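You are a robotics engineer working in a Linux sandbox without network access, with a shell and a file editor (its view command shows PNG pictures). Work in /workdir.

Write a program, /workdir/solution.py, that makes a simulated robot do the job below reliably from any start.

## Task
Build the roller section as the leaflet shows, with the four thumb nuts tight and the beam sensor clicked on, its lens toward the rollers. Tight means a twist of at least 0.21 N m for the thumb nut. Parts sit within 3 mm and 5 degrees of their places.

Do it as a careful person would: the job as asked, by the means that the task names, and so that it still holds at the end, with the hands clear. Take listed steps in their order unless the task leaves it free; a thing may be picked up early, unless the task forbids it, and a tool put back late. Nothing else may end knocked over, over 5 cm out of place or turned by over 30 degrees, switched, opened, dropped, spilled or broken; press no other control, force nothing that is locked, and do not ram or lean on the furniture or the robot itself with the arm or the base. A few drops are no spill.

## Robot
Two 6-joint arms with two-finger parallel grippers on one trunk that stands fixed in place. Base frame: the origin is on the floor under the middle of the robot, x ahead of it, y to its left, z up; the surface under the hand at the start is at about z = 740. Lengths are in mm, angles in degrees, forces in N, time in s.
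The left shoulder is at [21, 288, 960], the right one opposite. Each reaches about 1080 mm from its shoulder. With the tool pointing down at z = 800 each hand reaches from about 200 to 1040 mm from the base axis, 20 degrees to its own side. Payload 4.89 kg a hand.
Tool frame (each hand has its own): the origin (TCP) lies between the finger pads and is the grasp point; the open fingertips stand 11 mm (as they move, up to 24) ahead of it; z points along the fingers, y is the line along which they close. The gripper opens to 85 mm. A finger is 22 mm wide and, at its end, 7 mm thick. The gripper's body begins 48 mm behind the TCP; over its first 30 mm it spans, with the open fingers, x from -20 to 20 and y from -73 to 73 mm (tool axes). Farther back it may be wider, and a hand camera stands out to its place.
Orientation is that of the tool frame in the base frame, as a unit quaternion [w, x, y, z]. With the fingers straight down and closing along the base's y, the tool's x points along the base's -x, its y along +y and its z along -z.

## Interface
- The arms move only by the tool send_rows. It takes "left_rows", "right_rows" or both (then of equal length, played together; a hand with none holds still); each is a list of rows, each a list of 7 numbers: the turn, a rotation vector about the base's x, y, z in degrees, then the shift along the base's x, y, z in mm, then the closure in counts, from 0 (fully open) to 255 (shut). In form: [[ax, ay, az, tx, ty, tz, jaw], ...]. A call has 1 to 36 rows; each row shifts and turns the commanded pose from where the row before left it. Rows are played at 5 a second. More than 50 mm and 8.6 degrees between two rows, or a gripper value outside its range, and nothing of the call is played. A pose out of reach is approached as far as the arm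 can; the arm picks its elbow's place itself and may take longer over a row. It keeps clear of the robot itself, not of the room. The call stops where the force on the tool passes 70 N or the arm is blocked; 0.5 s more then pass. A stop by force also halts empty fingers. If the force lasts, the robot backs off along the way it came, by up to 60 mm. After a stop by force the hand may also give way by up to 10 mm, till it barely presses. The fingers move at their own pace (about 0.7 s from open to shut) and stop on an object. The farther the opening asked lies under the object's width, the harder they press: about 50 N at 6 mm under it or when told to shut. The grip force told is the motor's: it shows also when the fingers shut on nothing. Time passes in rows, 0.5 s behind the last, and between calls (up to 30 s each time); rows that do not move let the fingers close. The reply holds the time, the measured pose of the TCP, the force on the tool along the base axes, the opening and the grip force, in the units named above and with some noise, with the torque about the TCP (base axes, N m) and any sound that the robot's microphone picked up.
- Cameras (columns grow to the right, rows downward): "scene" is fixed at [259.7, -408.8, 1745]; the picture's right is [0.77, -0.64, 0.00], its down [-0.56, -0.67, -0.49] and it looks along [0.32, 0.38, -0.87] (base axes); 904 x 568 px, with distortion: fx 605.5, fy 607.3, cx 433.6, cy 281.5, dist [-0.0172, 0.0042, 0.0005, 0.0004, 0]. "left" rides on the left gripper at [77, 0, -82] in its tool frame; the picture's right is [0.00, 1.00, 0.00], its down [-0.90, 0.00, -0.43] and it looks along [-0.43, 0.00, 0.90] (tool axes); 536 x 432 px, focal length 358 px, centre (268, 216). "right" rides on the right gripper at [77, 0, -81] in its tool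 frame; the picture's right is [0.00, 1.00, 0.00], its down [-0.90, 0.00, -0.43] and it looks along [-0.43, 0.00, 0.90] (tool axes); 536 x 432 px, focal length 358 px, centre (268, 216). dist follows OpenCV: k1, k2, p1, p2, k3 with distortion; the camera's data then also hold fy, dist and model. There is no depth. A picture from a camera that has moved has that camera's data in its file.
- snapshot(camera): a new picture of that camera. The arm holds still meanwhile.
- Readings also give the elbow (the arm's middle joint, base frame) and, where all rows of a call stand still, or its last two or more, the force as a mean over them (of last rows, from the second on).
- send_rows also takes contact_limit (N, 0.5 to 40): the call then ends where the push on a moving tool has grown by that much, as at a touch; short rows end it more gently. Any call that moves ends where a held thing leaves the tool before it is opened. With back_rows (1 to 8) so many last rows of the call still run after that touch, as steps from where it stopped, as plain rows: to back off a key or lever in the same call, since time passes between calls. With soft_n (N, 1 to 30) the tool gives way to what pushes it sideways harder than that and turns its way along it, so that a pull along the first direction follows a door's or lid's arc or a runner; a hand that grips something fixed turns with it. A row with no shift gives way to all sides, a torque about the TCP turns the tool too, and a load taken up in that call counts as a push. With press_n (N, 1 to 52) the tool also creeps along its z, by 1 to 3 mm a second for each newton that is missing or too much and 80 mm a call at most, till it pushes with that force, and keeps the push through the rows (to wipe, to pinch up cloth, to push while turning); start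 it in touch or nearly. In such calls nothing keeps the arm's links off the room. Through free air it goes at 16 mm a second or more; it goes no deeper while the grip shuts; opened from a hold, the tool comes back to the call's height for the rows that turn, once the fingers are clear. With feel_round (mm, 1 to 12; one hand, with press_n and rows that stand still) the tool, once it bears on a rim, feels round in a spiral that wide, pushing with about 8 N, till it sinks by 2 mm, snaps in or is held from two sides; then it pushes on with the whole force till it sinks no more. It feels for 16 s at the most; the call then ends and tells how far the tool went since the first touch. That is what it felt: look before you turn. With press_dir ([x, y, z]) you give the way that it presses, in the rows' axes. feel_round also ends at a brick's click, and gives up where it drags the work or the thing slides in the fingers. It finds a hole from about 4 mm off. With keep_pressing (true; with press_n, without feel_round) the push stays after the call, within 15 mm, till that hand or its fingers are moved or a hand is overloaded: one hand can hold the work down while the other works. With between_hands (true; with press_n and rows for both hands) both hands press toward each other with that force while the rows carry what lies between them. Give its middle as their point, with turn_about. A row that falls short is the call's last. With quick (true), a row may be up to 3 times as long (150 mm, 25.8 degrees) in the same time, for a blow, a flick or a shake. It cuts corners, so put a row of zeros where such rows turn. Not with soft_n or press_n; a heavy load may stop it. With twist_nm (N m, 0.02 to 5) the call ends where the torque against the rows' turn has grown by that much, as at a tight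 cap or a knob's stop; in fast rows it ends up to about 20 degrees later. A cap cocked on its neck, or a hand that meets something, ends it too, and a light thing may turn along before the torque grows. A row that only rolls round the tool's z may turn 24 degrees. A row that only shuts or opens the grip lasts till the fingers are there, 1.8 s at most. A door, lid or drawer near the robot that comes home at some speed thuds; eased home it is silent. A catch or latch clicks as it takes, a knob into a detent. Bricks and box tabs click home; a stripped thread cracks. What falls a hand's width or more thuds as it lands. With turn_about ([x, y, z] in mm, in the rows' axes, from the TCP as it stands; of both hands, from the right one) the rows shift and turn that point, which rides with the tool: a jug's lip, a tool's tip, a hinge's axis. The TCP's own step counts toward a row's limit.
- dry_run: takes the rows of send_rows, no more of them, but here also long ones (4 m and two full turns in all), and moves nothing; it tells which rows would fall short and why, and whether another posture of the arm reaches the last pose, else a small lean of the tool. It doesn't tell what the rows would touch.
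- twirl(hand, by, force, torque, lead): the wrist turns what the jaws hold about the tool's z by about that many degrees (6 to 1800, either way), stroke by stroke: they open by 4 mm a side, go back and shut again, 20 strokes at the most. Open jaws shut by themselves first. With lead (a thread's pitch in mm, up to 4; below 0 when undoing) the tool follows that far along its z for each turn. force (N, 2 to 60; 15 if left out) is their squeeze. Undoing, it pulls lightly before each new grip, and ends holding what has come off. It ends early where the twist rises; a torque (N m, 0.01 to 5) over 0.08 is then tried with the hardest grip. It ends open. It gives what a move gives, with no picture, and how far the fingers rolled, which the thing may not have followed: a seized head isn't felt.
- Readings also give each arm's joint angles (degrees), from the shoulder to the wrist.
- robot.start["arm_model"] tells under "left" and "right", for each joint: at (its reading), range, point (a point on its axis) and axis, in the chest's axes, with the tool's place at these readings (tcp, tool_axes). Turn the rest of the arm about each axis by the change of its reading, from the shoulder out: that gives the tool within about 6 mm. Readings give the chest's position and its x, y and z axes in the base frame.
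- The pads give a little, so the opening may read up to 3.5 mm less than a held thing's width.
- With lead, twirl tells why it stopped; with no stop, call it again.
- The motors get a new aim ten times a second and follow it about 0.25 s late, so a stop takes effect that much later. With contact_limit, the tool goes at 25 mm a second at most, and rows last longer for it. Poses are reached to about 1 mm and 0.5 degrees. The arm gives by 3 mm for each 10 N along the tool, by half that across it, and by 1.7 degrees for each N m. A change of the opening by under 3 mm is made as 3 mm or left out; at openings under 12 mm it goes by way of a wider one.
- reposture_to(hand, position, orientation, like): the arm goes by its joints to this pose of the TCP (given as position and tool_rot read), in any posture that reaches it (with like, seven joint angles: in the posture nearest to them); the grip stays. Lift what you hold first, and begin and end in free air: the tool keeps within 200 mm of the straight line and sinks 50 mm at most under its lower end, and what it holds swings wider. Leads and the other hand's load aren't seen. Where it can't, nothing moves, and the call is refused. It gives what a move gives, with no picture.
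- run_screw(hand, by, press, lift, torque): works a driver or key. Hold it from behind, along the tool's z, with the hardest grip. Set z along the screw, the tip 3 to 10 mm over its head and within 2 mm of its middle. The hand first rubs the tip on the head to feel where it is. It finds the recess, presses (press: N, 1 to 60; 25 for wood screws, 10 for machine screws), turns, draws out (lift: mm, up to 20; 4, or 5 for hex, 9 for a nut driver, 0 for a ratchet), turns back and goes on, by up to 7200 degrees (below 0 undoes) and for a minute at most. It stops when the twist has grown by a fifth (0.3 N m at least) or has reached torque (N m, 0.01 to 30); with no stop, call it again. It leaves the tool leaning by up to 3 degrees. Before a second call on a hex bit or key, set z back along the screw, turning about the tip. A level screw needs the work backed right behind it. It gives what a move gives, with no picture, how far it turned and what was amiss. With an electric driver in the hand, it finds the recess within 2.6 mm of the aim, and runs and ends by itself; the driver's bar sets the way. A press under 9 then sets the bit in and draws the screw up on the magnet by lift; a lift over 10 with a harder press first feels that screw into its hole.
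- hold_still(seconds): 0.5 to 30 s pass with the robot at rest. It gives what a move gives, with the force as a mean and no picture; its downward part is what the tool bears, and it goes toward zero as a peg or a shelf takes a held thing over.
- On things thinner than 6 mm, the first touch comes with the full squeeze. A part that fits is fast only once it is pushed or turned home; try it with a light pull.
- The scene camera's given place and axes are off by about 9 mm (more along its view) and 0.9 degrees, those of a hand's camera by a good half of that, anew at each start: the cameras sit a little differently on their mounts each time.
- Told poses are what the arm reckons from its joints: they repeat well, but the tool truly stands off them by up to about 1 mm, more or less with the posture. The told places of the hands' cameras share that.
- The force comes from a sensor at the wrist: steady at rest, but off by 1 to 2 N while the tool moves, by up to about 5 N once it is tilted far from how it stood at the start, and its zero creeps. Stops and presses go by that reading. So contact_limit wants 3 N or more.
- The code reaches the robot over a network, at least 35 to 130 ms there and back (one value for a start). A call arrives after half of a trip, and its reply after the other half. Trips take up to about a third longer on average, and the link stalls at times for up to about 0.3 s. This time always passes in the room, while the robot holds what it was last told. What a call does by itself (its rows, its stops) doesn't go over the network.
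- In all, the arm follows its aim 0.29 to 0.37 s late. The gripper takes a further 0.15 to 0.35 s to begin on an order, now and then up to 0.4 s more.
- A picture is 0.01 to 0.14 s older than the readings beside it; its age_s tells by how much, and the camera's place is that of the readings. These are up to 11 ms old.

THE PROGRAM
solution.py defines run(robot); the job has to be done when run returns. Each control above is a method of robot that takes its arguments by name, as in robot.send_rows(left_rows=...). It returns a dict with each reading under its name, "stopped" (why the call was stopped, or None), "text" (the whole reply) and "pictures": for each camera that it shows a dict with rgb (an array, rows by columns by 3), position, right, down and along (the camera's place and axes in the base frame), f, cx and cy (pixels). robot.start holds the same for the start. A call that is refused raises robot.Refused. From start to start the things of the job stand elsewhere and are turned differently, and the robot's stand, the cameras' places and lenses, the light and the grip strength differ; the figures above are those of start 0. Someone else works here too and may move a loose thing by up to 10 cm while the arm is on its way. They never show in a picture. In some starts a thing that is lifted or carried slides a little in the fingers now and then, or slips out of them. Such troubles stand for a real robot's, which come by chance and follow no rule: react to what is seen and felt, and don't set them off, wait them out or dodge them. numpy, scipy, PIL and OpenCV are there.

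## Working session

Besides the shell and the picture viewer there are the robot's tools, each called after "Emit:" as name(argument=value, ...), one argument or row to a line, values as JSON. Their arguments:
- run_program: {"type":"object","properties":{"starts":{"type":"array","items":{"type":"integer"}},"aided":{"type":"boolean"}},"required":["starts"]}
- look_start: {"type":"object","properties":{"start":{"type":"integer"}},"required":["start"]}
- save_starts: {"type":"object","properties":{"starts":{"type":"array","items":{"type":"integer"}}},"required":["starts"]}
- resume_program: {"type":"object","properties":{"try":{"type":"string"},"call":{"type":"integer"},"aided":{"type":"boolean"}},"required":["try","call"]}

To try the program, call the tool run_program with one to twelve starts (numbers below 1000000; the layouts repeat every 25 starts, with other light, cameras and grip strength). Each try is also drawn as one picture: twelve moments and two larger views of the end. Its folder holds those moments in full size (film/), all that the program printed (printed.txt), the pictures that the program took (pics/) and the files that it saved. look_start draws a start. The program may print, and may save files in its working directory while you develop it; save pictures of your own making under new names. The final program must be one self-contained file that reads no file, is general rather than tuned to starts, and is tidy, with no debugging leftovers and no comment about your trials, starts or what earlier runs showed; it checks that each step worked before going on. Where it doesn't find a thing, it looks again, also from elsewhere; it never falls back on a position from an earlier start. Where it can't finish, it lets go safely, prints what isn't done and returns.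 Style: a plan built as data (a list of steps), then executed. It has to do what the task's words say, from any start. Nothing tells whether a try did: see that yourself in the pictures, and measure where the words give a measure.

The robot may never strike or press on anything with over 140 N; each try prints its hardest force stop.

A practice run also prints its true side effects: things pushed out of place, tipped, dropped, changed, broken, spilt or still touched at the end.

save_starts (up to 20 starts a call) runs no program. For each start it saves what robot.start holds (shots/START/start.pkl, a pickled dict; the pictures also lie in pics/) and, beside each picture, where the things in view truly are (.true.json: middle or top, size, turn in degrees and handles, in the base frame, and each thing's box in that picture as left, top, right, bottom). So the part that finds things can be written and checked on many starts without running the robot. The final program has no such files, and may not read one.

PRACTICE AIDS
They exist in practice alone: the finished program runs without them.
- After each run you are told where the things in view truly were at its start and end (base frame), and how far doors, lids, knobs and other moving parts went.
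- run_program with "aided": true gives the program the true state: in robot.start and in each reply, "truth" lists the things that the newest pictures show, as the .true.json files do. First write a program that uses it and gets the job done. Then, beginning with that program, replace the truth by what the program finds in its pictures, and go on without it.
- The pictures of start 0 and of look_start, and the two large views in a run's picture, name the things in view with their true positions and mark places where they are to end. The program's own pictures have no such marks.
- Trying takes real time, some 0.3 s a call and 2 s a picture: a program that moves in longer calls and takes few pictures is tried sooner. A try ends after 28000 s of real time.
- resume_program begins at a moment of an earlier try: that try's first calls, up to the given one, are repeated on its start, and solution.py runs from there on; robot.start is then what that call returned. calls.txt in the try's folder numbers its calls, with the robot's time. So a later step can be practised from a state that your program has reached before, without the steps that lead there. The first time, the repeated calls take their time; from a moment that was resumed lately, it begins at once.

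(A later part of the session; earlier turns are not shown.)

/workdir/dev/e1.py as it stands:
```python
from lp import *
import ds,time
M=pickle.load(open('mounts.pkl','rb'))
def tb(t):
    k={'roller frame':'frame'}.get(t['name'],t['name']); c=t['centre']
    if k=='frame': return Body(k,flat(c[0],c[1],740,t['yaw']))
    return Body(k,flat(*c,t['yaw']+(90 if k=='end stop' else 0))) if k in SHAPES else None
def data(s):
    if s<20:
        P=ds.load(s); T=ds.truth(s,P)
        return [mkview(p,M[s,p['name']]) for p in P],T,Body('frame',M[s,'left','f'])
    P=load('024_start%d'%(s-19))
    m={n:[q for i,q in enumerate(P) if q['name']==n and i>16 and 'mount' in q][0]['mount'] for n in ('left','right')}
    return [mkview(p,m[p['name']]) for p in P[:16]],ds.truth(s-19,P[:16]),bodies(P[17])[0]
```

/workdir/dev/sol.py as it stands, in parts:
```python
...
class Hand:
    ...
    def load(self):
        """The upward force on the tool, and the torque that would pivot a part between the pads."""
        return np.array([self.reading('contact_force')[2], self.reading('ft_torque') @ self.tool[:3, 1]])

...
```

```bash
cd /workdir/dev; cat src/80_job.py; echo ------; cat dbg.py; echo ------; cat x15.py; cat build.py resume.py ed.py lg; cat lp.py
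```

```text
# ------------------------------------------------------------------------------------ the job

# A step does something with a part of a kind, whose seat is given in the frame's axes.
Step = namedtuple('Step', 'title action kind seat finish')
ATTEMPTS, MOST_MOVES, BRAKE_SLOT = 5, 8, 6


def carry(cell, move, step=None):
    """Makes one move: to the seat of a step, or else to a free spot of the bench."""
    origin = move.part.pose
    if not take(cell, move):
        return
    move.hand.link.sounds = ''
    try:
        put(cell, move, step and step.seat)
        if step:
            step.finish(cell, move)
            cell.seat(move.part)
        else:
            let_go(move)
    except Trouble:
        if holds(move):
            set_down(cell, move, origin)
        raise


def set_down(cell, move, origin):
    """Lays a held part on a free spot, or else back where it came from."""
    planner, kind = cell.planner().without(move.part), move.part.kind
    offer = planner.offer(kind, [(0, at) for at in planner.stages(kind)])
    _, goal, place = offer(move.hand, [grasp is move.grasp for grasp in grasps_of(kind)].index(True))
    move = move._replace(goal=goal, place=place) if place else move._replace(goal=origin, place=move.pick)
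    move.part.pose = move.hand.tool @ inverse(move.grasp.tool)
    put(cell, move)
    let_go(move)


def parts_for(cell, step):
    parts = cell.loose(step.kind)
    if not parts:
        raise Trouble(f'no loose {step.kind} is to be seen')
    if step.kind == 'beam sensor':
        faces = heading(parts[0].pose[:3, 1])
        views = cell.look_at(parts[0].at, (faces + 200, faces + 20)) if abs(parts[0].pose[2, 1]) < 0.5 else []
        orient(parts[0], views)
    return parts


def fit_part(cell, step, _):
    """Brings a part to the step's seat, by way of the bench if it needs another grasp or more room."""
    for _ in range(MOST_MOVES):
        goal = cell.frame.pose @ step.seat
        move = cell.planner().next_move(parts_for(cell, step), goal)
        if not move:
            raise Trouble(f'no grasp brings a {step.kind} to its place')
        carry(cell, move, step if move.goal is goal else None)
        if not move.part.loose:
            return
    raise Trouble(f'the {step.kind} takes too many moves')


def fetch_early(cell, step, coming):
    """Brings a part out from behind the frame now, if the parts that go on before it would wall it in."""
    before = itertools.takewhile(lambda other: other.kind != step.kind, (s for s in coming if s.action is fit_part))
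    later = cell.planner([Body(other.kind, cell.frame.pose @ other.seat) for other in before])
    parts, goal = cell.loose(step.kind), cell.frame.pose @ step.seat
    move = later.first_move(parts, goal) if parts else None
    if parts and not (move and move.pick.cost < 6):
        move = cell.planner().first_move(parts, goal, later)
        if move:
            carry(cell, move)


def build_plan():
    """The leaflet's steps, in its order."""
    def fitting(title, kind, x, y, z, yaw=0, finish=lay_in):
        return Step(title, fit_part, kind, flat(x, y, z, yaw), finish)

    sides = (('far', SIDE_Y), ('near', -SIDE_Y))
    nuts = [fitting(f'{side} {end} thumb nut', 'thumb nut', x, y, 90)
            for side, y in sides for end, x in (('left', -STUD_X), ('right', STUD_X))]
    stop = fitting('end stop', 'end stop', STOP_X, 0, 43.5, 90)
    sensor = fitting('beam sensor', 'beam sensor', PEG_X, SIDE_Y, 66, 180, click_on)
    return [
        *(fitting(f'lane roller in slot {slot}', 'lane roller', x, 0, 36, 90)
          for slot, x in enumerate(SLOTS, 1) if slot != BRAKE_SLOT),
        fitting(f'brake roller in slot {BRAKE_SLOT}', 'brake roller', SLOTS[BRAKE_SLOT - 1], 0, 36, 90),
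        *(step._replace(title=f'{step.title} within reach', action=fetch_early) for step in (stop, sensor)),
        *(fitting(f'{side} keeper bar', 'keeper bar', 0, y, 50) for side, y in sides),
        *(fitting(f'{side} guide rail', 'guide rail', 0, y, 68) for side, y in sides),
        *(step for nut in nuts for step in (nut, nut._replace(title=f'{nut.title} tight', action=tighten))),
        stop,
        sensor,
    ]


def get_clear(hand):
    """Lowers onto the bench what the hand may still hold, lets go and rises."""
    if hand.jaw == 255 and hand.width > 3:
        hand.lower(TABLE + 20, 5)
    if hand.tool[2, 3] < TABLE + 200:
        hand.grip(hand.width + 8)
        hand.rise(45)


def carry_out(cell, step, coming):
    """Tries a step, and after any trouble looks the bench over and tries again. Tells whether it is done."""
    for attempt in range(ATTEMPTS):
        try:
            if attempt:
                for hand in cell.hands:
                    get_clear(hand)
            if attempt or cell.top is None:
                cell.survey()
            step.action(cell, step, coming)
            return True
        except Trouble as trouble:
            print(f'{step.title}: {trouble}')
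    return False


def run(robot):
    cell, plan = Cell(robot), build_plan()
    while plan and carry_out(cell, plan[0], plan[1:]):
        plan.pop(0)
    print('Not done: ' + ', '.join(step.title for step in plan) if plan else 'The roller section is built.')
    for hand in cell.hands:
        try:
            get_clear(hand)
            cell.park(hand)
        except Trouble as trouble:
            print(f'The {hand.name} hand is not parked: {trouble}')
------


import pickle,time,traceback
np.set_printoptions(precision=2, suppress=True, linewidth=200)
LOG=open('log.txt','w'); PICS=[]; NCALL=[0]; CELL=[]
def say(*a): print(*a,file=LOG,flush=True)
_call=Link.call
def call(self,control,**k):
    r=_call(self,control,**k); NCALL[0]+=1
    if control=='snapshot':
        h=k['camera']; p=dict(r['pictures'][h]); p['name']=h; p['truth']=r.get('truth'); p['rgb']=cv2.imencode('.jpg',p['rgb'],[1,96,cv2.IMWRITE_JPEG_SAMPLING_FACTOR,cv2.IMWRITE_JPEG_SAMPLING_FACTOR_444])[1]
        p['tcp']=np.array(self.readings[h+'_position']); p['width']=self.readings[h+'_grip_width']
        if CELL and CELL[0].frame: p['bodies']=[(b.kind,b.pose,b.loose) for b in CELL[0].bodies]; p['mount']=CELL[0].hands[h=='right'].mount
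        say('  #%d snap'%NCALL[0],len(PICS),h); PICS.append(p)
    else:
        h=k.get('hand') or ('left' if 'left_rows' in k else 'right')
        rows=k.get(h+'_rows'); o={a:b for a,b in k.items() if not a.endswith('_rows') and a not in('hand','turn_about')}
        extra=[l[:200] for l in r['text'].split('\n') if not l.startswith(('left','right','chest','time_s','joints allow'))]
        say('  #%d'%NCALL[0],h[0],len(rows or ()),np.array(rows)[:,:6].sum(0).round(1) if rows else '',o or '','->',r[h+'_position'],'t',r['time_s'],'F',r[h+'_contact_force'],'T',r[h+'_ft_torque'],'w',r[h+'_grip_width'],*extra)
    return r
Link.call=call
def wrap(name,before=None,after=None):
    f=globals()[name]
    def g(*a,**k):
        s=before(*a,**k) if before else None
        try: r=f(*a,**k)
        except Trouble as t: say('!',name,t); raise
        finally:
            if after: after(s,locals().get('r'),*a,**k)
        return r
    globals()[name]=g
def gd(g): return '%d/%d'%(-(g.tool@shift(z=20))[0,3],round(math.degrees(math.atan2(g.tool[0,2],-g.tool[2,2]))))
def _c(cell,m,seat=None):
    t=m.part.pose@m.pick.twin@m.grasp.tool
    say('MOVE #%d t%.0f'%(NCALL[0],cell.hands[0].link.readings['time_s']),m.part.kind,m.part.at.round(),'->',m.goal[:3,3].round(),'seat' if seat else 'STAGE',m.hand.name,gd(m.grasp),'roll%.0f cost%.0f pk%.1f o%d pl%.1f o%d'%(math.degrees(math.asin(t[2,1])),m.cost,m.pick.cost,m.pick.opening,m.place.cost,m.place.opening))
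wrap('carry',_c)
wrap('sight',lambda c,p,v:p.pose,lambda s,r,c,p,v:say(' sight',offset(s,p.pose),'%.2f'%p.trust))
_bel=belief; BEL=[]
def belief(*a,**k): r=_bel(*a,**k); BEL.append(r); return r
wrap('sight_in_hand',None,lambda s,r,m,v,h:say(' inhand',offset(inverse(m.grasp.tool),r),'%.2f'%m.part.trust))
wrap('sight_frame',lambda c,v,p:c.frame.pose,lambda s,r,c,v,p:say(' frame',offset(s,c.frame.pose),r))
_lw=Hand.lower
def lower(h,*a,**k): f=h.load; r=_lw(h,*a,**k); say(' lower %.1f'%r,h.load-f); return r
Hand.lower=lower
wrap('enter',None,lambda s,r,*a:r or say(' MISS'))
wrap('turn_once',lambda s,a:NCALL[0],lambda n,r,s,a:r and (r[1] or NCALL[0]-n>4) and say(' turn',np.array(r),NCALL[0]-n))
wrap('lies_there',None,lambda s,r,c,p,v:say(' lies',len(v),r,'%.2f'%p.trust))
wrap('best_stroke',None,lambda s,r,*a:r and say(' stroke #%d'%NCALL[0],r.hand.name,gd(r.grasp),r.span,'%.1f'%r.cost))
wrap('orient',lambda b,v:b.pose,lambda s,r,b,v:say(' orient',len(v),offset(s,b.pose)[3:],'%.2f'%lens_evidence(b.pose,v)))
_set=Hand.settle
def settle(self,*a): n=NCALL[0]; r=_set(self,*a); say(' settle %.2f in %d'%(r,NCALL[0]-n)); return r
Hand.settle=settle
_fa=Cell.find_all
def find_all(self,v,l):
    r=_fa(self,v,l); say('FOUND #%d'%NCALL[0],len(v),'short',r,'frame',self.frame.at,round(heading(self.frame.pose[:3,0]),2),'low',[(b.kind[:5],round(b.trust,2)) for b in self.others if b.trust<.45 and b.loose]); return r
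Cell.find_all=find_all
_ci=Cell.__init__
def ci(self,r): _ci(self,r); CELL.append(self)
Cell.__init__=ci
STATES={}; RESUME=None
_bp=build_plan
def build_plan():
    plan=_bp()
    return plan[RESUME['i']:] if RESUME else plan
_fp=fit_part
def fit_part(cell,step,rest):
    i=[s.title for s in _bp()].index(step.title)
    STATES[NCALL[0]]=pickle.dumps(dict(i=i,n=NCALL[0],frame=cell.frame.pose,others=[(b.kind,b.pose,b.loose,cell.seats.get(b)) for b in cell.others],top=cell.top,hands=[(h.mount,h.jaw) for h in cell.hands],model=cell.hands[0].link.robot.start['arm_model']))
    say('STEP #%d'%NCALL[0],step.title); return _fp(cell,step,rest)
_sv=Cell.survey
def survey(c):
    if RESUME and c.frame is None:
        c.frame=Body('frame',RESUME['frame']); c.top=RESUME['top']; NCALL[0]=RESUME['n']
        for k,q,l,s in RESUME['others']:
            b=Body(k,q); b.loose=l; c.others.append(b)
            if s is not None: c.seats[b]=s
        for h,(m,j) in zip(c.hands,RESUME['hands']): h.mount,h.jaw=m,j
    else: _sv(c)
Cell.survey=survey
_run=run
def run(robot):
    t=time.time()
    if RESUME: robot.start.setdefault('arm_model',RESUME['model'])
    try: _run(robot)
    except Exception: say(traceback.format_exc()); print(traceback.format_exc()[-400:])
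    finally:
        say('END real %.0f cpu %.0f'%(time.time()-t,time.process_time()),time.ctime(t),'MB',__import__('resource').getrusage(0).ru_maxrss//1024); pickle.dump(PICS,open('pics.pkl','wb')); pickle.dump(STATES,open('states.pkl','wb'))
------

_bp0=_bp
def build_plan(): return [s for s in _bp0() if s.kind in('keeper bar','guide rail')][1:4:2]
def build_plan(): 
    p=[s for s in _bp0() if s.kind in('keeper bar','guide rail')]
    return [p[1],p[3]]
def wiggle(hand,r,per,n,depth):
    pts=[np.array([r*math.cos(2*math.pi*i/per),r*math.sin(2*math.pi*i/per),-depth*(i+1)/(n+1)]) for i in range(n)]+[np.array([0,0,-depth])]
    hand.send([np.r_[0,0,0,d] for d in np.diff([np.zeros(3)]+pts,axis=0)]+[np.zeros(6)]*2)
_put=put
def put(cell,move,seat=None):
    hand,part=move.hand,move.part
    if seat is None: return _put(cell,move,seat)
    entry,held=ENTRIES[part.kind],inverse(hand.tool)@part.pose
    ends = np.outer((-0.8, 0.8), part.shape.high * X) + part.shape.low * Z
    peek = math.copysign(entry.peek, move.goal[:3, 1] @ (hand.base - move.goal[:3, 3])) * move.goal[:3, 1]
    aim=lambda: cell.frame.pose@seat@move.place.twin@inverse(held)
    cell.travel(hand, moved(aim(), entry.hover * Z + peek), part)
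    rng=np.random.default_rng(int(part.at[0])); sh=36 if part.kind=='keeper bar' else 28
    for t in range(16):
        view=hand.snap(); held=sight_in_hand(move,view,held); sight_frame(cell,view,part)
        a=rng.uniform(0,6.28); off=0.8*np.array([math.cos(a),math.sin(a),0])
        above=moved(aim(),entry.hover*Z+off); hand.go(above,rest=2); hand.settle(above,apply(held,ends),.7)
        level=aim()[2,3]; free=hand.load; F0=hand.reading('contact_force')
        s=hand.lower(level+sh+2,12,rest=3); d0=hand.load-free
        err=(apply(hand.tool@held,ends)-apply(aim()@held,ends))[:,:2]@aim()[:2,:3]@held[:3,:2]
        V=t%4; res='top'
        if s<2.5 and not (abs(d0)>SNAG).any():
            wiggle(hand,*[(0,8,5,6),(1.2,8,16,6),(2.0,6,12,6),(1.6,5,20,6)][V])
            d1=hand.load-free; res='snag'
            if not (abs(d1)>SNAG).any():
                s=hand.lower(level+sh-12,12,rest=3); d2=hand.load-free
                res='OK' if s<2.5 and not (abs(d2)>SNAG).any() else 'late %.1f %s'%(s,d2)
            res+=' %s'%d1
        say('TRIAL',part.kind[:4],V,'err',err.ravel().round(1),'|e| %.1f'%np.linalg.norm(err,axis=1).max(),res)
        hand.go(moved(hand.tool,(above[2,3]+8-hand.tool[2,3])*Z),step=12,rest=2); hand.go(moved(above,peek),rest=2)
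        part.pose=hand.tool@held
    _put(cell,move,seat)
def fit_part(cell,step,rest): return _fp(cell,step,rest)
import glob,sys,os
here=os.path.dirname(os.path.abspath(__file__))
def source(upto=99):
    return ''.join(open(f).read() for f in sorted(glob.glob(here+'/src/*.py')) if int(os.path.basename(f)[:2])<=upto)
if __name__=='__main__':
    open(here+'/sol.py','w').write(source())
    open(here+'/../solution.py','w').write(source()+''.join(open(here+'/'+f).read() for f in sys.argv[1:]))
"""python3 resume.py RUN CALL : builds a debug solution that goes on from a saved step"""
import sys,pickle,base64,zlib,glob
from build import source
S=pickle.load(open(sorted(glob.glob('/workdir/runs/%s*'%sys.argv[1]))[0]+'/states.pkl','rb'))[int(sys.argv[2])]
open('/workdir/solution.py','w').write(source()+open('dbg.py').read()+'\nimport base64,zlib\nRESUME=pickle.loads(zlib.decompress(base64.b64decode(%r)))\n'%base64.b64encode(zlib.compress(S)))
def sub(f,a,b,n=1):
    import glob
    f=glob.glob('/workdir/dev/src/%s*'%f)[0] if f.isdigit() else f
    s=open(f).read(); assert s.count(a)>=1,(f,a); assert n==0 or s.count(a)==1,('many',a); open(f,'w').write(s.replace(a,b))
def between(f,a,b,new):
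    """replace from the start of a up to (not including) b"""
    import glob
    f=glob.glob('/workdir/dev/src/%s*'%f)[0] if f.isdigit() else f
    s=open(f).read(); i=s.index(a); j=s.index(b,i+1) if b else len(s); open(f,'w').write(s[:i]+new+s[j:])
#!/bin/bash
# lg RUN [from-pattern] : the short log
d=$(ls -d /workdir/runs/$1* | head -1); if [ -n "$2" ]; then awk "/$2/{p=1} p" $d/log.txt; else cat $d/log.txt; fi | grep -v '^  #' | cut -c1-190
"""offline helpers for debug runs: load pics.pkl, rebuild views, overlay"""
import sys,pickle,types,glob
sys.path.insert(0,'/workdir/dev')
from build import source
exec(source())
from sheet import sheet
np.set_printoptions(precision=2, suppress=True, linewidth=200)
def rundir(r): return r if '/' in r else sorted(glob.glob('/workdir/runs/%s*'%r))[0]
def load(r):
    P=pickle.load(open(rundir(r)+'/pics.pkl','rb'))
    for p in P: p['rgb']=cv2.imdecode(p['rgb'],1)
    return P
def mkview(p,mount=None):
    axes = Rotation.from_matrix(np.stack([p[k] for k in ('right', 'down', 'along')], 1)).as_matrix()
    h=types.SimpleNamespace(mount=p.get('mount',MOUNT) if mount is None else mount,name=p['name'])
    return View(p,pose(axes@MOUNT[:3,:3].T,p['tcp']),p['width'],h)
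def bodies(p):
    B=[]
    for k,q,l in p.get('bodies',()): b=Body(k,q); b.loose=l; B.append(b)
    return B
def draw(v,bs,others=(),sc=2,gamma=.7,crop=None):
    im=((v.rgb[:,:,::-1]/255.)**gamma*255).astype(np.uint8)
    im=cv2.resize(im,None,fx=sc,fy=sc,interpolation=cv2.INTER_CUBIC)
    for b,col in zip(bs,itertools.cycle([(0,0,255),(0,255,0),(255,0,255),(0,255,255)])):
        e=Edges(v,b,[o for o in others if o is not b])
        for p in e.pixels: cv2.circle(im,tuple(((p+.5)*sc*16-8).astype(int)),14,col,-1,cv2.LINE_AA,4)
    if crop is not None:
        x,y,h=crop; im=cv2.copyMakeBorder(im,900,900,900,900,0)[int((y-h)*sc)+900:int((y-h)*sc)+900+int(2*h*sc),int((x-h)*sc)+900:int((x-h)*sc)+900+int(2*h*sc)]
    return im
def show(ims,cols=2,labels=None): sheet(ims,'/workdir/view/a.png',cols,1,labels or ['']*99)
if __name__=='__main__':
    P=load(sys.argv[1]); I=eval(sys.argv[2]); sc=float(sys.argv[4]) if len(sys.argv)>4 else .7
    show([cv2.resize(((P[i]['rgb'][:,:,::-1]/255)**.75*255).astype(np.uint8),None,fx=sc,fy=sc,interpolation=cv2.INTER_AREA if sc<1 else cv2.INTER_CUBIC) for i in I],int(sys.argv[3]) if len(sys.argv)>3 else 3,[str(i) for i in I])
```

View /workdir/start0/pics/000_scene.png

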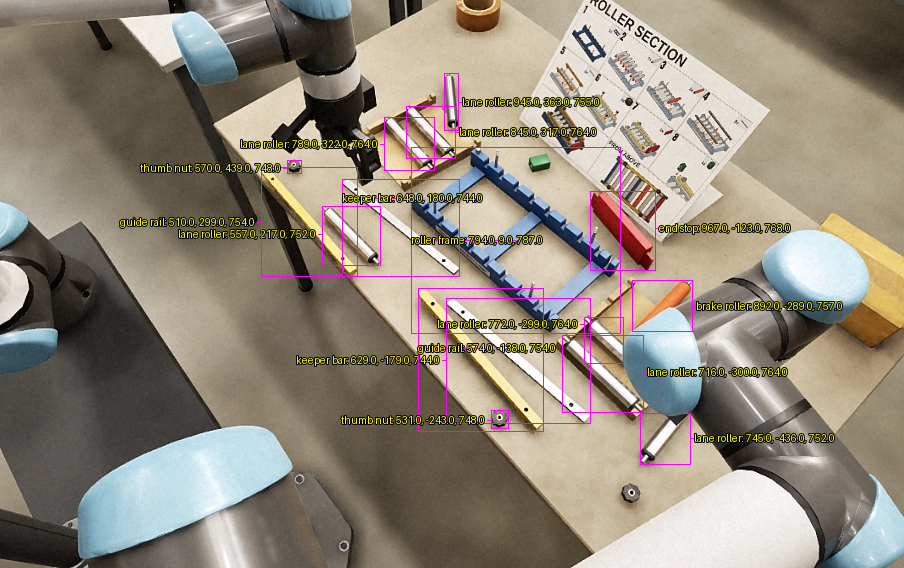

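```bash
cd /workdir; ls runs | tail -30; cd dev; cat tr.py miss.py; ./lg 026 | grep TRIAL | head -70
```

```text
017_start19
018_start0
019_start0
020_start0
021_start0
022_start0
023_start1
023_start2
023_start3
023_start4
024_start1
024_start2
024_start3
024_start4
025_start10
025_start15
025_start16
025_start17
025_start18
025_start19
025_start2
025_start5
025_start6
025_start7
025_start8
025_start9
026_start0
026_start1
026_start10
026_start4
import re,glob,sys,numpy as np
np.set_printoptions(precision=1, suppress=True, linewidth=200)
def g(l,k): return np.array(eval(re.search(k+r' (\[[^\]]*\])',l).group(1)))
def a(l): return np.array(re.search(r'\[([^\]]*)\]',l).group(1).split(),float)
for f in sorted(glob.glob('/workdir/runs/%s/log.txt'%sys.argv[1])):
    L=open(f).read().split('\n'); print('==',f)
    for i,l in enumerate(L):
        if l.startswith(('MOVE','!')): print(l[:110])
        if l.startswith('TRIAL'):
            up=L[i+1]; pre=[x for x in L[:i] if x.startswith(' inhand')][-1]
            nx=[x for x in L[i:i+8] if x.startswith((' inhand',' frame'))]
            d=(a(nx[0])-a(pre)) if nx else np.zeros(6); fr=a(nx[1])[[0,1,5]] if len(nx)>1 else None
            res=re.sub(r'err \[[^]]*\] ','',l)[11:]
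            if abs(d[4])>1 or abs(g(up,'F')[2])>3 or fr is None or np.abs(fr).max()>1 or 'top' in res or 'late' in res:
                print('  ',re.sub(' +',' ',res),'| tilt was %.1f d %.1f'%(a(pre)[4],d[4]),nx and nx[0].split()[-1],'upF %.0f'%g(up,'F')[2],'fr',fr)
import re,glob,sys,numpy as np
np.set_printoptions(precision=2, suppress=True, linewidth=200)
def g(l,k): return np.array(eval(re.search(k+r' (\[[^\]]*\])',l).group(1)))
for f in sorted(glob.glob('../runs/%s/log.txt'%sys.argv[1])):
    L=open(f).read().split('\n'); kind=''
    for i,l in enumerate(L):
        if l.startswith('MOVE'): kind=l.split()[3]; mv=l
        if kind in('keeper','guide') and "'contact_limit': 12" in l and i>3 and L[i-1].startswith(' lower') and "'contact_limit': 12" in L[i-2]:
            pre=[x for x in L[:i-2] if x.startswith('  #') and '->' in x][-1]
            F0,T0=g(pre,'F'),g(pre,'T')
            print(f.split('/')[2][:11].ljust(11),kind[:4],mv.split()[-8][0],l.split()[0].ljust(5),'mouth dF',g(L[i-2],'F')-F0,'dTz %.2f'%(g(L[i-2],'T')-T0)[2],'dxy',(g(L[i-2],'->')-g(pre,'->'))[:2],'| end',L[i+1].split()[1],g(l,'F')-F0,g(l,'T')-T0,(g(l,'->')-g(pre,'->'))[:2])
TRIAL keep 0 err [ 0.1 -1.   0.1 -0.8] |e| 1.1 late 5.9 [13.1   0.08] [3.3 0.2]
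TRIAL keep 0 err [ 0.6  0.1  0.6 -0.7] |e| 0.9 top
TRIAL keep 1 err [-0.2  0.6 -0.2  1.6] |e| 1.6 OK [0.2  0.03]
TRIAL keep 2 err [-0.3  1.  -0.3  0.9] |e| 1.0 OK [-0.2  -0.07]
TRIAL keep 3 err [-0.3  0.  -0.3 -0.1] |e| 0.3 OK [0.5  0.07]
TRIAL keep 0 err [-0.5 -0.1 -0.5 -0.4] |e| 0.7 snag [4.1  0.17]
TRIAL keep 1 err [-0.   0.7 -0.   0.6] |e| 0.7 OK [-0.4   0.06]
TRIAL keep 2 err [-0.   0.9 -0.   1. ] |e| 1.0 OK [-0.1  -0.04]
TRIAL keep 3 err [-0.7  0.3 -0.7  0.2] |e| 0.8 OK [0.1  0.02]
TRIAL keep 0 err [-0.2 -1.1 -0.2 -0.9] |e| 1.1 top
TRIAL keep 1 err [-0.4 -0.1 -0.4  0.1] |e| 0.4 OK [0.4  0.04]
TRIAL keep 2 err [ 1.3 -0.4  1.4 -0.2] |e| 1.4 top
TRIAL keep 3 err [ 0.7 -1.3  0.8 -0.8] |e| 1.5 top
TRIAL keep 0 err [-1.  -0.1 -1.   0.3] |e| 1.0 late 6.1 [ 2.4  -0.05] [2.1 0.1]
```

```bash
cd /workdir; grep -n -B3 -A1 -i -E "left the|leaves|slipp|no longer" runs/02[1-6]*/log.txt | grep -v "^--" | cut -c1-290 | sed 's/runs\///; s/\/log.txt//' | head -60
```

```text
024_start3-171- lower 0.1 [ 0.   -0.09]
024_start3-172-  #110 r 1 [0. 0. 0. 0. 0. 0.]  -> [893.7, -258.4, 781.9] t 226.0 F [-1.3, -0.5, 1.4] T [-0.05, -0.14, -0.02] w 24.5
024_start3-173-  #111 r 3 [ 0.  0.  0.  0.  0. 25.]  -> [893.3, -258.3, 806.9] t 227.3 F [0.0, 0.3, -0.6] T [-0.03, -0.01, 0.01] w 24.5
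024_start3:174:  #112 r 21 [   0.2    0.1   90.1 -147.2  210.9   17.7]  -> [746.7, -47.8, 867.7] t 231.6 F [-0.1, 0.4, 0.8] T [-0.08, -0.03, 0.0] w 0.0 stopped in row 17 (right hand): the held thing left the tool; the commanded pose is now the measured one
024_start3:175:! carry the right hand was stopped on its way: stopped in row 17 (right hand): the held thing left the tool; the commanded pose is now the measured one
024_start3-176-  #113 r 1 [0. 0. 0. 0. 0. 0.]  -> [746.8, -48.0, 867.5] t 233.5 F [-0.7, -0.6, 0.6] T [0.07, -0.09, 0.0] w 7.9
024_start4-434- lower -0.8 [-0.5   0.05]
024_start4-435-  #282 r 1 [0. 0. 0. 0. 0. 0.]  -> [682.2, -556.8, 766.9] t 558.1 F [-0.1, -0.2, 0.8] T [0.04, -0.04, 0.02] w 26.1
024_start4-436-  #283 r 3 [ 0.  0.  0.  0.  0. 25.]  -> [682.1, -556.9, 792.2] t 559.4 F [0.3, -0.6, -0.6] T [0.1, 0.05, 0.02] w 26.1
024_start4:437:  #284 r 16 [  0.2  -0.2  -4.3 135.9 331.4  92.7]  -> [703.1, -505.7, 876.3] t 561.3 F [-0.2, -0.4, 0.3] T [0.06, -0.05, 0.01] w 0.0 stopped in row 6 (right hand): the held thing left the tool; the commanded pose is now the measured one
024_start4:438:! carry the right hand was stopped on its way: stopped in row 6 (right hand): the held thing left the tool; the commanded pose is now the measured one
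024_start4-439-  #285 r 1 [0. 0. 0. 0. 0. 0.]  -> [703.2, -505.6, 876.1] t 563.2 F [-0.5, -0.8, -0.1] T [0.1, -0.08, 0.0] w 8.2
025_start10-326-  #215 l 8 [  0.    0.    0.    0.    0.  -26.2] {'contact_limit': 6} -> [578.7, 224.4, 767.7] t 526.5 F [-0.3, -0.4, 0.8] T [0.1, -0.04, 0.01] w 32.3
025_start10-327- lower 0.3 [0.6  0.02]
025_start10-328-  #216 l 1 [0. 0. 0. 0. 0. 0.]  -> [578.7, 224.4, 767.8] t 528.4 F [-0.2, -0.3, 0.8] T [0.07, -0.06, 0.03] w 16.0
025_start10:329:  #217 l 3 [ 0.  0.  0.  0.  0. 25.]  -> [578.5, 224.6, 793.1] t 529.8 F [-0.5, -0.3, 0.2] T [0.08, -0.07, 0.0] w 0.0 stopped in row 3 (left hand): the held thing left the tool; the commanded pose is now the measured one
025_start10-330-! carry the keeper bar is not between the fingers
025_start10-734- lower 0.0 [ 0.5  -0.02]
025_start10-735-  #483 r 1 [0. 0. 0. 0. 0. 0.]  -> [659.6, -467.6, 767.8] t 1033.4 F [0.1, 0.5, 0.9] T [-0.05, 0.01, 0.01] w 25.9
025_start10-736-  #484 r 3 [ 0.  0.  0.  0.  0. 25.]  -> [659.0, -467.6, 792.5] t 1034.9 F [0.0, 0.9, 0.0] T [-0.1, -0.01, -0.04] w 25.9
025_start10:737:  #485 r 16 [  0.5  -0.1  12.1 151.3 316.7  92.9]  -> [693.5, -395.7, 876.3] t 1037.1 F [0.5, 0.0, 0.5] T [0.03, 0.05, 0.01] w 0.0 heard: thud stopped in row 7 (right hand): the held thing left the tool; the commanded pose is now the measured one
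025_start10:738:! carry the right hand was stopped on its way: stopped in row 7 (right hand): the held thing left the tool; the commanded pose is now the measured one
025_start10-739-  #486 r 1 [0. 0. 0. 0. 0. 0.]  -> [693.3, -395.9, 876.2] t 1039.3 F [0.4, 0.5, 0.9] T [-0.07, 0.05, 0.02] w 8.0
025_start17-71-  #54 l 8 [  0.    0.    0.    0.    0.  -26.8] {'contact_limit': 6} -> [820.9, 342.5, 780.6] t 104.7 F [-0.3, -0.1, 0.4] T [0.03, -0.04, 0.01] w 41.6
025_start17-72- lower -0.1 [1.   0.04]
025_start17-73-  #55 l 1 [0. 0. 0. 0. 0. 0.]  -> [821.0, 342.5, 780.8] t 107.0 F [-0.2, -0.2, 0.6] T [0.02, -0.02, 0.05] w 24.4
025_start17:74:  #56 l 3 [ 0.  0.  0.  0.  0. 25.]  -> [820.8, 342.5, 805.5] t 108.7 F [-0.7, -0.1, -0.5] T [0.0, -0.08, -0.01] w 0.0 stopped in row 3 (left hand): the held thing left the tool; the commanded pose is now the measured one
025_start17-75-! carry the lane roller is not between the fingers
025_start17-349- inhand [ 3.37  0.01 -0.47  0.   -3.09 -0.44] 0.19
025_start17-350-! sight_frame the frame is not where it was
025_start17-351- frame [0. 0. 0. 0. 0. 0.] None
025_start17:352:  #222 r 20 [   0.4    0.1  -89.8  120.3 -394.1  -74.7]  -> [690.1, -122.3, 878.9] t 496.2 F [0.0, 0.4, 0.5] T [-0.07, 0.03, -0.02] w 0.0 stopped in row 5 (right hand): the held thing left the tool; the commanded pose is now the measured one
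025_start17:353:! carry the right hand was stopped on its way: stopped in row 5 (right hand): the held thing left the tool; the commanded pose is now the measured one
025_start17-354-  #223 r 1 [0. 0. 0. 0. 0. 0.]  -> [690.2, -122.4, 878.7] t 498.0 F [0.3, -0.3, 0.1] T [0.04, 0.05, 0.01] w 8.1
025_start6-72- lower -0.4 [-0.7 -0.1]
025_start6-73-  #55 l 1 [0. 0. 0. 0. 0. 0.]  -> [746.7, 325.8, 781.4] t 165.8 F [0.8, -0.7, 0.6] T [0.15, 0.09, -0.02] w 24.3
025_start6-74-  #56 l 3 [ 0.  0.  0.  0.  0. 25.]  -> [746.5, 325.9, 805.9] t 167.4 F [0.8, -0.6, -1.4] T [0.05, 0.12, -0.02] w 24.3
025_start6:75:  #57 l 21 [   5.4    6.1  -84.2   14.  -187.9   17.6]  -> [747.6, 315.5, 880.6] t 169.0 F [0.3, 0.4, 0.5] T [-0.07, 0.06, -0.01] w 0.0 stopped in row 4 (left hand): the held thing left the tool; the commanded pose is now the measured one
025_start6:76:! carry the left hand was stopped on its way: stopped in row 4 (left hand): the held thing left the tool; the commanded pose is now the measured one
025_start6-77-  #58 l 1 [0. 0. 0. 0. 0. 0.]  -> [747.6, 315.4, 880.6] t 170.8 F [0.1, 0.1, 0.4] T [-0.02, 0.01, 0.0] w 8.0
025_start7-97- lower 0.3 [-0.1  -0.05]
025_start7-98-  #69 l 1 [0. 0. 0. 0. 0. 0.]  -> [961.2, 347.5, 782.3] t 194.6 F [0.3, -0.1, 0.4] T [-0.06, 0.04, 0.0] w 24.3
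025_start7-99-  #70 l 3 [ 0.  0.  0.  0.  0. 25.]  -> [961.1, 347.7, 806.9] t 196.2 F [0.5, -0.2, -1.7] T [0.06, 0.08, -0.01] w 24.3
025_start7:100:  #71 l 22 [   5.7   -5.4   95.9 -121.6 -269.5   17.4]  -> [938.5, 299.8, 876.4] t 198.2 F [0.2, 1.4, -0.4] T [-0.2, 0.04, -0.01] w 0.0 stopped in row 6 (left hand): the held thing left the tool; the commanded pose is now the measured one
025_start7:101:! carry the left hand was stopped on its way: stopped in row 6 (left hand): the held thing left the tool; the commanded pose is now the measured one
025_start7-102-  #72 l 1 [0. 0. 0. 0. 0. 0.]  -> [938.4, 299.7, 876.5] t 199.8 F [0.0, 0.1, -0.2] T [-0.02, 0.0, 0.0] w 8.0
025_start7-135-  #99 l 8 [  0.    0.    0.    0.    0.  -25.6] {'contact_limit': 6} -> [963.9, 347.7, 782.0] t 267.2 F [0.0, 0.5, -0.1] T [-0.08, 0.01, 0.02] w 41.0
025_start7-136- lower -0.0 [0.3  0.01]
025_start7-137-  #100 l 1 [0. 0. 0. 0. 0. 0.]  -> [964.0, 347.7, 782.2] t 268.9 F [0.2, 0.4, 0.0] T [-0.16, 0.0, 0.04] w 24.3
025_start7:138:  #101 l 3 [ 0.  0.  0.  0.  0. 25.]  -> [963.7, 348.0, 807.4] t 270.4 F [0.2, -0.1, -0.2] T [0.01, 0.03, -0.01] w 0.0 stopped in row 3 (left hand): the held thing left the tool; the commanded pose is now the measured one
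025_start7-139-! carry the lane roller is not between the fingers
026_start0-60- lower 5.9 [ 9.8  -0.12]
026_start0-61-TRIAL keep 0 err [ 0.1 -1.   0.1 -0.8] |e| 1.1 late 5.9 [13.1   0.08] [3.3 0.2]
026_start0-62-  #50 l 6 [ 0.   0.   0.   0.   0.  36.1]  -> [706.2, 63.8, 861.7] t 109.0 F [5.4, -3.1, -22.8] T [-0.14, -0.2, 0.09] w 15.8
026_start0:63:  #51 l 3 [  0.1  -0.2  -0.2 -27.9  -1.6  10.5]  -> [677.9, 62.4, 884.2] t 110.0 F [-0.6, 0.5, -0.1] T [-0.09, -0.07, 0.0] w 0.0 stopped in row 3 (left hand): the held thing left the tool; the commanded pose is now the measured one
026_start0-64-  #52 snap 18 left
026_start0-302- lower 6.1 [ 0.3  -0.15]
026_start0-303-TRIAL keep 0 err [-1.  -0.1 -1.   0.3] |e| 1.0 late 6.1 [ 2.4  -0.05] [2.1 0.1]
026_start0-304-  #207 r 5 [ 0.   0.   0.   0.   0.  35.9]  -> [695.6, -55.0, 867.4] t 387.5 F [4.5, 2.4, -24.0] T [0.21, -0.03, -0.24] w 16.6
026_start0:305:  #208 r 3 [ -0.4  -0.6   0.3 -27.9  -4.1   4.4]  -> [668.2, -60.5, 884.3] t 389.1 F [-0.6, -0.9, 0.9] T [0.1, -0.1, -0.01] w 0.0 stopped in row 3 (right hand): the held thing left the tool; the commanded pose is now the measured one
```

```bash
cd /workdir; python3 - <<'E'
import sys; sys.path.insert(0,'dev')
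import pickle
P=pickle.load(open('runs/025_start10/pics.pkl','rb'))
for t in P[-1]['truth'][:30]: print(t)
E
cat dev/ee.sh; sed -n 1,60p dev/e5.py
```

```text
{'name': 'roller frame', 'centre': [725.0, -25.0, 787.0], 'size': [380.0, 185.0, 95.0], 'yaw': -90.0, 'tilt': 0, 'foot_top_z': [740.0, 835.0]}
{'name': 'lane roller', 'centre': [726.0, 38.0, 776.0], 'size': [178.0, 25.0, 25.0], 'yaw': 0.0, 'tilt': 0, 'foot_top_z': [764.0, 788.0]}
{'name': 'lane roller', 'centre': [725.0, -130.0, 776.0], 'size': [178.0, 25.0, 25.0], 'yaw': 0.0, 'tilt': 0, 'foot_top_z': [764.0, 788.0]}
{'name': 'lane roller', 'centre': [725.0, 80.0, 776.0], 'size': [178.0, 25.0, 25.0], 'yaw': -180.0, 'tilt': 0, 'foot_top_z': [764.0, 788.0]}
{'name': 'lane roller', 'centre': [726.0, 122.0, 776.0], 'size': [178.0, 25.0, 25.0], 'yaw': 0.0, 'tilt': 0, 'foot_top_z': [764.0, 788.0]}
{'name': 'lane roller', 'centre': [726.0, -172.0, 776.0], 'size': [178.0, 25.0, 25.0], 'yaw': -180.0, 'tilt': 112, 'foot_top_z': [760.0, 792.0]}
{'name': 'brake roller', 'centre': [725.0, -88.0, 776.0], 'size': [178.0, 25.0, 25.0], 'yaw': 0.0, 'tilt': 0, 'foot_top_z': [764.0, 788.0]}
{'name': 'lane roller', 'centre': [726.0, -4.0, 776.0], 'size': [178.0, 25.0, 25.0], 'yaw': 0.0, 'tilt': 0, 'foot_top_z': [764.0, 788.0]}
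{'name': 'lane roller', 'centre': [725.0, -46.0, 776.0], 'size': [178.0, 25.0, 25.0], 'yaw': 0.0, 'tilt': 0, 'foot_top_z': [764.0, 788.0]}
{'name': 'keeper bar', 'centre': [640.0, -24.0, 790.0], 'size': [320.0, 16.0, 8.0], 'yaw': -90.0, 'tilt': 0, 'foot_top_z': [786.0, 794.0]}
{'name': 'guide rail', 'centre': [641.0, -25.0, 808.0], 'size': [320.0, 16.0, 28.0], 'yaw': -90.0, 'tilt': 0, 'foot_top_z': [794.0, 822.0]}
{'name': 'keeper bar', 'centre': [810.0, -25.0, 790.0], 'size': [320.0, 16.0, 8.0], 'yaw': -90.0, 'tilt': 0, 'foot_top_z': [786.0, 794.0]}
{'name': 'guide rail', 'centre': [810.0, -25.0, 808.0], 'size': [320.0, 16.0, 28.0], 'yaw': -90.0, 'tilt': 0, 'foot_top_z': [794.0, 822.0]}
{'name': 'end stop', 'centre': [876.0, -98.0, 768.0], 'size': [18.0, 182.0, 56.0], 'yaw': 2.0, 'tilt': 0, 'foot_top_z': [740.0, 796.0]}
{'name': 'thumb nut', 'centre': [804.0, 456.0, 748.0], 'size': [28.0, 28.0, 16.0], 'yaw': 57.0, 'tilt': 0, 'foot_top_z': [740.0, 756.0]}
{'name': 'thumb nut', 'centre': [809.0, 101.0, 830.0], 'size': [28.0, 28.0, 16.0], 'yaw': -45.0, 'tilt': 0, 'foot_top_z': [822.0, 838.0]}
export OMP_NUM_THREADS=1 OPENBLAS_NUM_THREADS=1; python3 e5.py "range(13)" > /tmp/a.txt & python3 e5.py "range(13,25)" > /tmp/b.txt; wait; cat /tmp/a.txt /tmp/b.txt
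from e1 import *
R=[]
for s in eval(sys.argv[1]):
    if s==24:
        P=load('024_start2'); m={n:[q for i,q in enumerate(P) if q['name']==n and i>20][0]['mount'] for n in ('left','right')}
        V=[mkview(p,m[p['name']]) for p in P[:34]]; T=ds.truth(2,P[:16]); fr=bodies(P[17])[0]
    else: V,T,fr=data(s)
    t0=time.time(); known=[fr]; line='%2d'%s
    for k,S in SEARCH.items():
        if k=='frame': continue
        f=find(V,k,S.count,known); known+=f
        if k in('tray','leaflet'): continue
        B=[b for b in map(tb,T) if b and b.kind==k]
        if len(f)<S.count: line+=' MISS %s %d'%(k,S.count-len(f))
        for b in f if B else ():
            t=min(B,key=lambda t:np.linalg.norm(t.at-b.at)); e=apply(inverse(t.pose),b.at)
            if np.abs(e).max()>2.5 and np.abs(e).max()<30 or np.abs(e).max()>=30 and len(B)==S.count: line+=' BAD %s %s %s %.2f'%(k,b.at.round(),e.round(1),b.trust)
            elif b.trust<.45: line+=' low %s %.2f'%(k[:5],b.trust)
    print(line,'%.0fs'%(time.time()-t0),flush=True)
import resource; print('MB',resource.getrusage(0).ru_maxrss//1024)
```

```bash
cd /workdir; cat runs/026*/log.txt | grep TRIAL | grep -v top | sed 's/err \[[^]]*\] //; s/TRIAL //; s/  */ /g' | sort -k5,5 -k2,2 | awk '{printf "%s | ", $0; if (NR%3==0) print ""}' | sed 's/|e| //g'
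```

```text
guid 0 0.7 OK [0.7 0. ] | guid 0 0.8 OK [0.7 0.08] | keep 0 0.2 OK [0.1 0.02] | 
keep 0 0.2 OK [1. 0.01] | keep 0 0.6 OK [0.6 0.04] | keep 0 0.7 OK [ 0.8 -0.03] | 
keep 0 0.8 OK [ 0.3 -0.08] | keep 0 0.8 OK [-1. 0.04] | keep 0 0.8 OK [0.6 0.07] | 
keep 0 0.9 OK [0.1 0.01] | keep 0 0.9 OK [0.7 0. ] | keep 0 1.1 OK [0.6 0.03] | 
keep 0 1.6 OK [ 0.8 -0.08] | guid 1 0.6 OK [1.1 0.01] | keep 1 0.2 OK [ 0.5 -0.04] | 
keep 1 0.4 OK [0.4 0.04] | keep 1 0.5 OK [-0.6 -0.04] | keep 1 0.7 OK [-0.4 0.06] | 
keep 1 0.7 OK [-0.7 -0.06] | keep 1 0.7 OK [0.6 0.03] | keep 1 0.7 OK [0.7 0.02] | 
keep 1 0.7 OK [1.1 0.11] | keep 1 0.8 OK [-0.3 -0.08] | keep 1 0.9 OK [ 0.2 -0. ] | 
keep 1 1.0 OK [0.1 0.02] | keep 1 1.0 OK [0.1 0.04] | keep 1 1.1 OK [ 0.3 -0.02] | 
keep 1 1.1 OK [ 0.8 -0.01] | keep 1 1.1 OK [0.7 0.03] | keep 1 1.1 OK [1. 0.07] | 
keep 1 1.2 OK [ 0.3 -0.07] | keep 1 1.5 OK [0.5 0.01] | keep 1 1.6 OK [0.2 0.03] | 
keep 1 2.1 OK [0.5 0.04] | guid 2 0.8 OK [0.1 0.02] | guid 2 1.2 OK [ 0.5 -0.02] | 
keep 2 0.6 OK [ 0.3 -0.04] | keep 2 0.6 OK [ 0.3 -0.11] | keep 2 0.6 OK [-0.6 -0.1] | 
keep 2 0.6 OK [0.2 0.01] | keep 2 0.7 OK [-0.5 0. ] | keep 2 0.7 OK [0. 0.06] | 
keep 2 0.7 OK [0.3 0.08] | keep 2 0.8 OK [0.1 0.02] | keep 2 0.9 OK [-0.1 -0.01] | 
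keep 2 0.9 OK [-0.3 0.03] | keep 2 0.9 OK [-0.4 -0.01] | keep 2 0.9 OK [0. 0.05] | 
keep 2 1.0 OK [ 0. -0.17] | keep 2 1.0 OK [-0.1 -0.04] | keep 2 1.0 OK [-0.2 -0.07] | 
keep 2 1.1 OK [-0.1 0.09] | keep 2 1.1 OK [0. 0.05] | keep 2 1.2 OK [-0.1 0.04] | 
keep 2 1.2 OK [0.5 0.02] | keep 2 1.2 OK [0.8 0.02] | keep 2 1.4 OK [0.8 0.07] | 
keep 2 1.5 OK [-0.9 -0.03] | keep 2 1.6 OK [0.9 0.01] | guid 3 0.6 OK [0.1 0.1] | 
guid 3 0.8 OK [-0.3 0.15] | guid 3 1.5 OK [0.7 0.13] | keep 3 0.3 OK [0. 0.01] | 
keep 3 0.3 OK [0.5 0.07] | keep 3 0.5 OK [-0.6 -0.06] | keep 3 0.6 OK [ 0.4 -0.08] | 
keep 3 0.8 OK [ 0. -0.22] | keep 3 0.8 OK [ 0.9 -0.06] | keep 3 0.8 OK [-0.3 -0.01] | 
keep 3 0.8 OK [0.1 0.02] | keep 3 0.9 OK [ 0.3 -0.07] | keep 3 0.9 OK [ 0.7 -0.02] | 
keep 3 1.0 OK [-0.1 0. ] | keep 3 1.0 OK [-0.4 -0.06] | keep 3 1.0 OK [0. 0.05] | 
keep 3 1.0 OK [0.7 0.01] | keep 3 1.0 OK [0.7 0.03] | keep 3 1.1 OK [ 0.7 -0.03] | 
keep 3 1.2 OK [ 0.2 -0.01] | keep 3 1.2 OK [0.3 0.07] | keep 3 1.3 OK [ 0.3 -0.02] | 
keep 3 1.3 OK [0.4 0.03] | keep 3 1.7 OK [-0.8 -0.07] | keep 0 0.4 late 0.6 [ 3.6 -0.54] [ 1.2 -0.15] | 
keep 0 1.0 late 6.1 [ 2.4 -0.05] [2.1 0.1] | keep 0 1.1 late 5.9 [13.1 0.08] [3.3 0.2] | guid 1 0.5 late 2.1 [ 6.3 -0.56] [ 0.6 -0.14] | 
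keep 1 0.8 late 0.9 [ 3.7 -0.55] [ 0.5 -0.07] | guid 2 0.4 late 3.4 [ 6.9 -0.4] [-0.2 0.1] | guid 2 0.8 late 0.3 [1.5 0.28] [0.2 0.1] | 
guid 0 0.9 snag [ 1.4 -0.29] | guid 0 1.0 snag [7.2 0.42] | keep 0 0.2 snag [5.8 0.47] | 
keep 0 0.7 snag [4.1 0.17] | keep 0 0.8 snag [ 1.7 -0.25] | keep 0 0.8 snag [ 8.3 -0.04] | 
keep 0 0.8 snag [10.5 -0.14] | keep 0 0.8 snag [4.2 0.16] | keep 0 0.8 snag [5.4 0.26] | 
keep 0 0.9 snag [ 8.1 -0.05] | keep 0 1.0 snag [11.2 -0.18] | keep 0 1.2 snag [9.7 0.22] | 
guid 1 0.5 snag [ 0.5 -0.27] | keep 1 1.0 snag [10.4 -0.1] | keep 1 1.1 snag [ 0.6 -0.33] | 
keep 1 1.3 snag [ 9.3 -0.06] | keep 3 0.9 snag [ 1. -0.25] | 
```

```bash
cd /workdir; cat runs/026*/log.txt | grep -B3 -A1 -E "TRIAL.*snag \[ ?(10|11|9)\." | cut -c1-200 | sed 's/  */ /g' | head -24; grep -h -A3 "press_n" runs/025_start7/log.txt | cut -c1-220 | sed 's/  */ /g'| head -20
```

```text
 #107 r 8 [ 0. 0. 0. 0. 0. -19.8] {'contact_limit': 12} -> [630.9, -98.0, 851.9] t 208.3 F [0.5, -0.2, 0.2] T [-0.02, 0.09, 0.04] w 16.0
 lower -0.0 [ 1.4 -0.06]
 #108 r 8 [ 0. 0. 0. 0. 0. -6.] -> [631.2, -98.0, 850.1] t 210.7 F [-1.8, -0.5, 10.0] T [0.09, 0.17, -0.03] w 16.0
TRIAL keep 0 err [-0.6 -0.8 -0.6 -0.5] |e| 1.0 snag [11.2 -0.18]
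 #109 r 5 [ 0. 0. 0. 0. 0. 29.8] -> [630.8, -97.9, 875.1] t 212.5 F [0.6, -0.4, -0.8] T [-0.05, 0.08, -0.02] w 16.0
--
 #541 r 9 [ 0. 0. 0. 0. 0. -20.6] {'contact_limit': 12} -> [627.2, -101.9, 851.0] t 981.2 F [0.1, -1.0, 0.7] T [0.0, 0.01, -0.02] w 16.0
 lower 0.2 [ 0.4 -0.07]
 #542 r 19 [ 0. 0. 0. 0. 0. -6.] -> [627.3, -102.2, 848.8] t 985.8 F [-2.2, -0.4, 9.6] T [-0.02, 0.16, -0.02] w 16.0
TRIAL keep 1 err [ 0.1 -0.9 0.1 -1.3] |e| 1.3 snag [ 9.3 -0.06]
 #543 r 5 [ 0. 0. 0. 0. 0. 30.] -> [627.0, -102.2, 874.0] t 987.6 F [0.8, -0.3, 0.1] T [-0.09, 0.11, -0.02] w 16.0
--
 #255 r 8 [ 0. 0. 0. 0. 0. -19.8] {'contact_limit': 12} -> [641.0, -105.3, 850.0] t 467.0 F [0.1, 0.3, -0.5] T [-0.12, 0.01, 0.02] w 16.0
 lower -0.0 [0.4 0.04]
 #256 r 8 [ 0. 0. 0. 0. 0. -6.] -> [641.0, -105.4, 848.3] t 469.4 F [-2.2, 0.2, 8.8] T [-0.3, 0.03, 0.04] w 16.0
TRIAL keep 0 err [ 1.1 0.3 1.1 -0.5] |e| 1.2 snag [9.7 0.22]
 #257 r 5 [ 0. 0. 0. 0. 0. 29.7] -> [640.8, -105.6, 873.6] t 471.1 F [0.5, 0.3, -2.1] T [-0.12, 0.07, 0.01] w 16.0
--
 #76 r 8 [ 0. 0. 0. 0. 0. -19.8] {'contact_limit': 12} -> [658.7, -137.7, 851.6] t 159.9 F [0.2, 0.0, -0.2] T [-0.1, 0.02, -0.03] w 16.0
 lower -0.2 [0.9 0.13]
 #77 r 8 [ 0. 0. 0. 0. 0. -6.] -> [659.0, -137.7, 849.7] t 162.3 F [-1.8, -0.9, 9.4] T [0.19, 0.12, 0.01] w 16.0
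TRIAL keep 0 err [ 0.4 -0.5 0.5 -0.6] |e| 0.8 snag [10.5 -0.14]
 #78 r 5 [ 0. 0. 0. 0. 0. 30.1] -> [658.7, -137.5, 875.8] t 164.1 F [0.0, -0.3, -1.8] T [0.0, -0.01, -0.04] w 16.0
--
 #340 l 8 [0. 0. 0. 0. 0. 0.] {'press_n': 6, 'press_dir': [0, 0, -1], 'feel_round': 3} -> [935.5, 152.1, 856.3] t 903.5 F [0.4, 0.6, 0.0] T [-0.12, 0.07, -0.04] w 25.8 the left tool went since the first touch: [0.4, -0.
 #341 l 1 [0. 0. 0. 0. 0. 0.4] -> [935.6, 152.3, 856.3] t 904.7 F [0.6, 0.9, -0.8] T [-0.14, 0.06, -0.04] w 25.8
 #342 l 1 [0. 0. 0. 0. 0. 0.] -> [935.6, 152.3, 856.3] t 906.2 F [0.5, 0.7, -0.9] T [-0.12, 0.05, -0.04] w 36.9
 #343 l 3 [ 0. 0. 0. 0. 0. 45.] -> [935.5, 152.4, 901.3] t 907.7 F [0.4, 0.3, -1.1] T [-0.06, 0.04, -0.05] w 36.9
--
 #773 l 8 [0. 0. 0. 0. 0. 0.] {'press_n': 20, 'press_dir': [0, 0, -1]} -> [933.5, 209.6, 827.9] t 1901.5 F [-2.9, 0.5, 18.9] T [-0.08, 0.37, -0.07] w 25.8
 #774 l 1 [0. 0. 0. 0. 0. 9.] -> [933.4, 209.6, 828.1] t 1902.6 F [1.3, 0.2, 4.9] T [0.01, 0.25, -0.07] w 25.8
 #775 l 8 [0. 0. 0. 0. 0. 0.] {'press_n': 32, 'press_dir': [0, 0, -1]} -> [933.2, 209.7, 826.9] t 1905.2 F [-5.7, 0.5, 31.1] T [0.01, 0.47, -0.17] w 25.8 heard: snap
 #776 l 1 [ 0. 0. 0. 0. 0. 13.1] -> [933.2, 209.6, 826.9] t 1906.2 F [-0.9, 0.3, 9.6] T [-0.05, 0.25, -0.14] w 25.8
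 #777 l 1 [0. 0. 0. 0. 0. 0.] -> [933.2, 209.6, 826.9] t 1908.1 F [1.5, -0.1, 0.8] T [0.04, 0.24, -0.07] w 36.9
 #778 l 3 [ 0. 0. 0. 0. 0. 45.] -> [933.5, 209.4, 866.7] t 1909.6 F [1.2, 0.1, 0.0] T [-0.01, 0.19, -0.07] w 36.9
```

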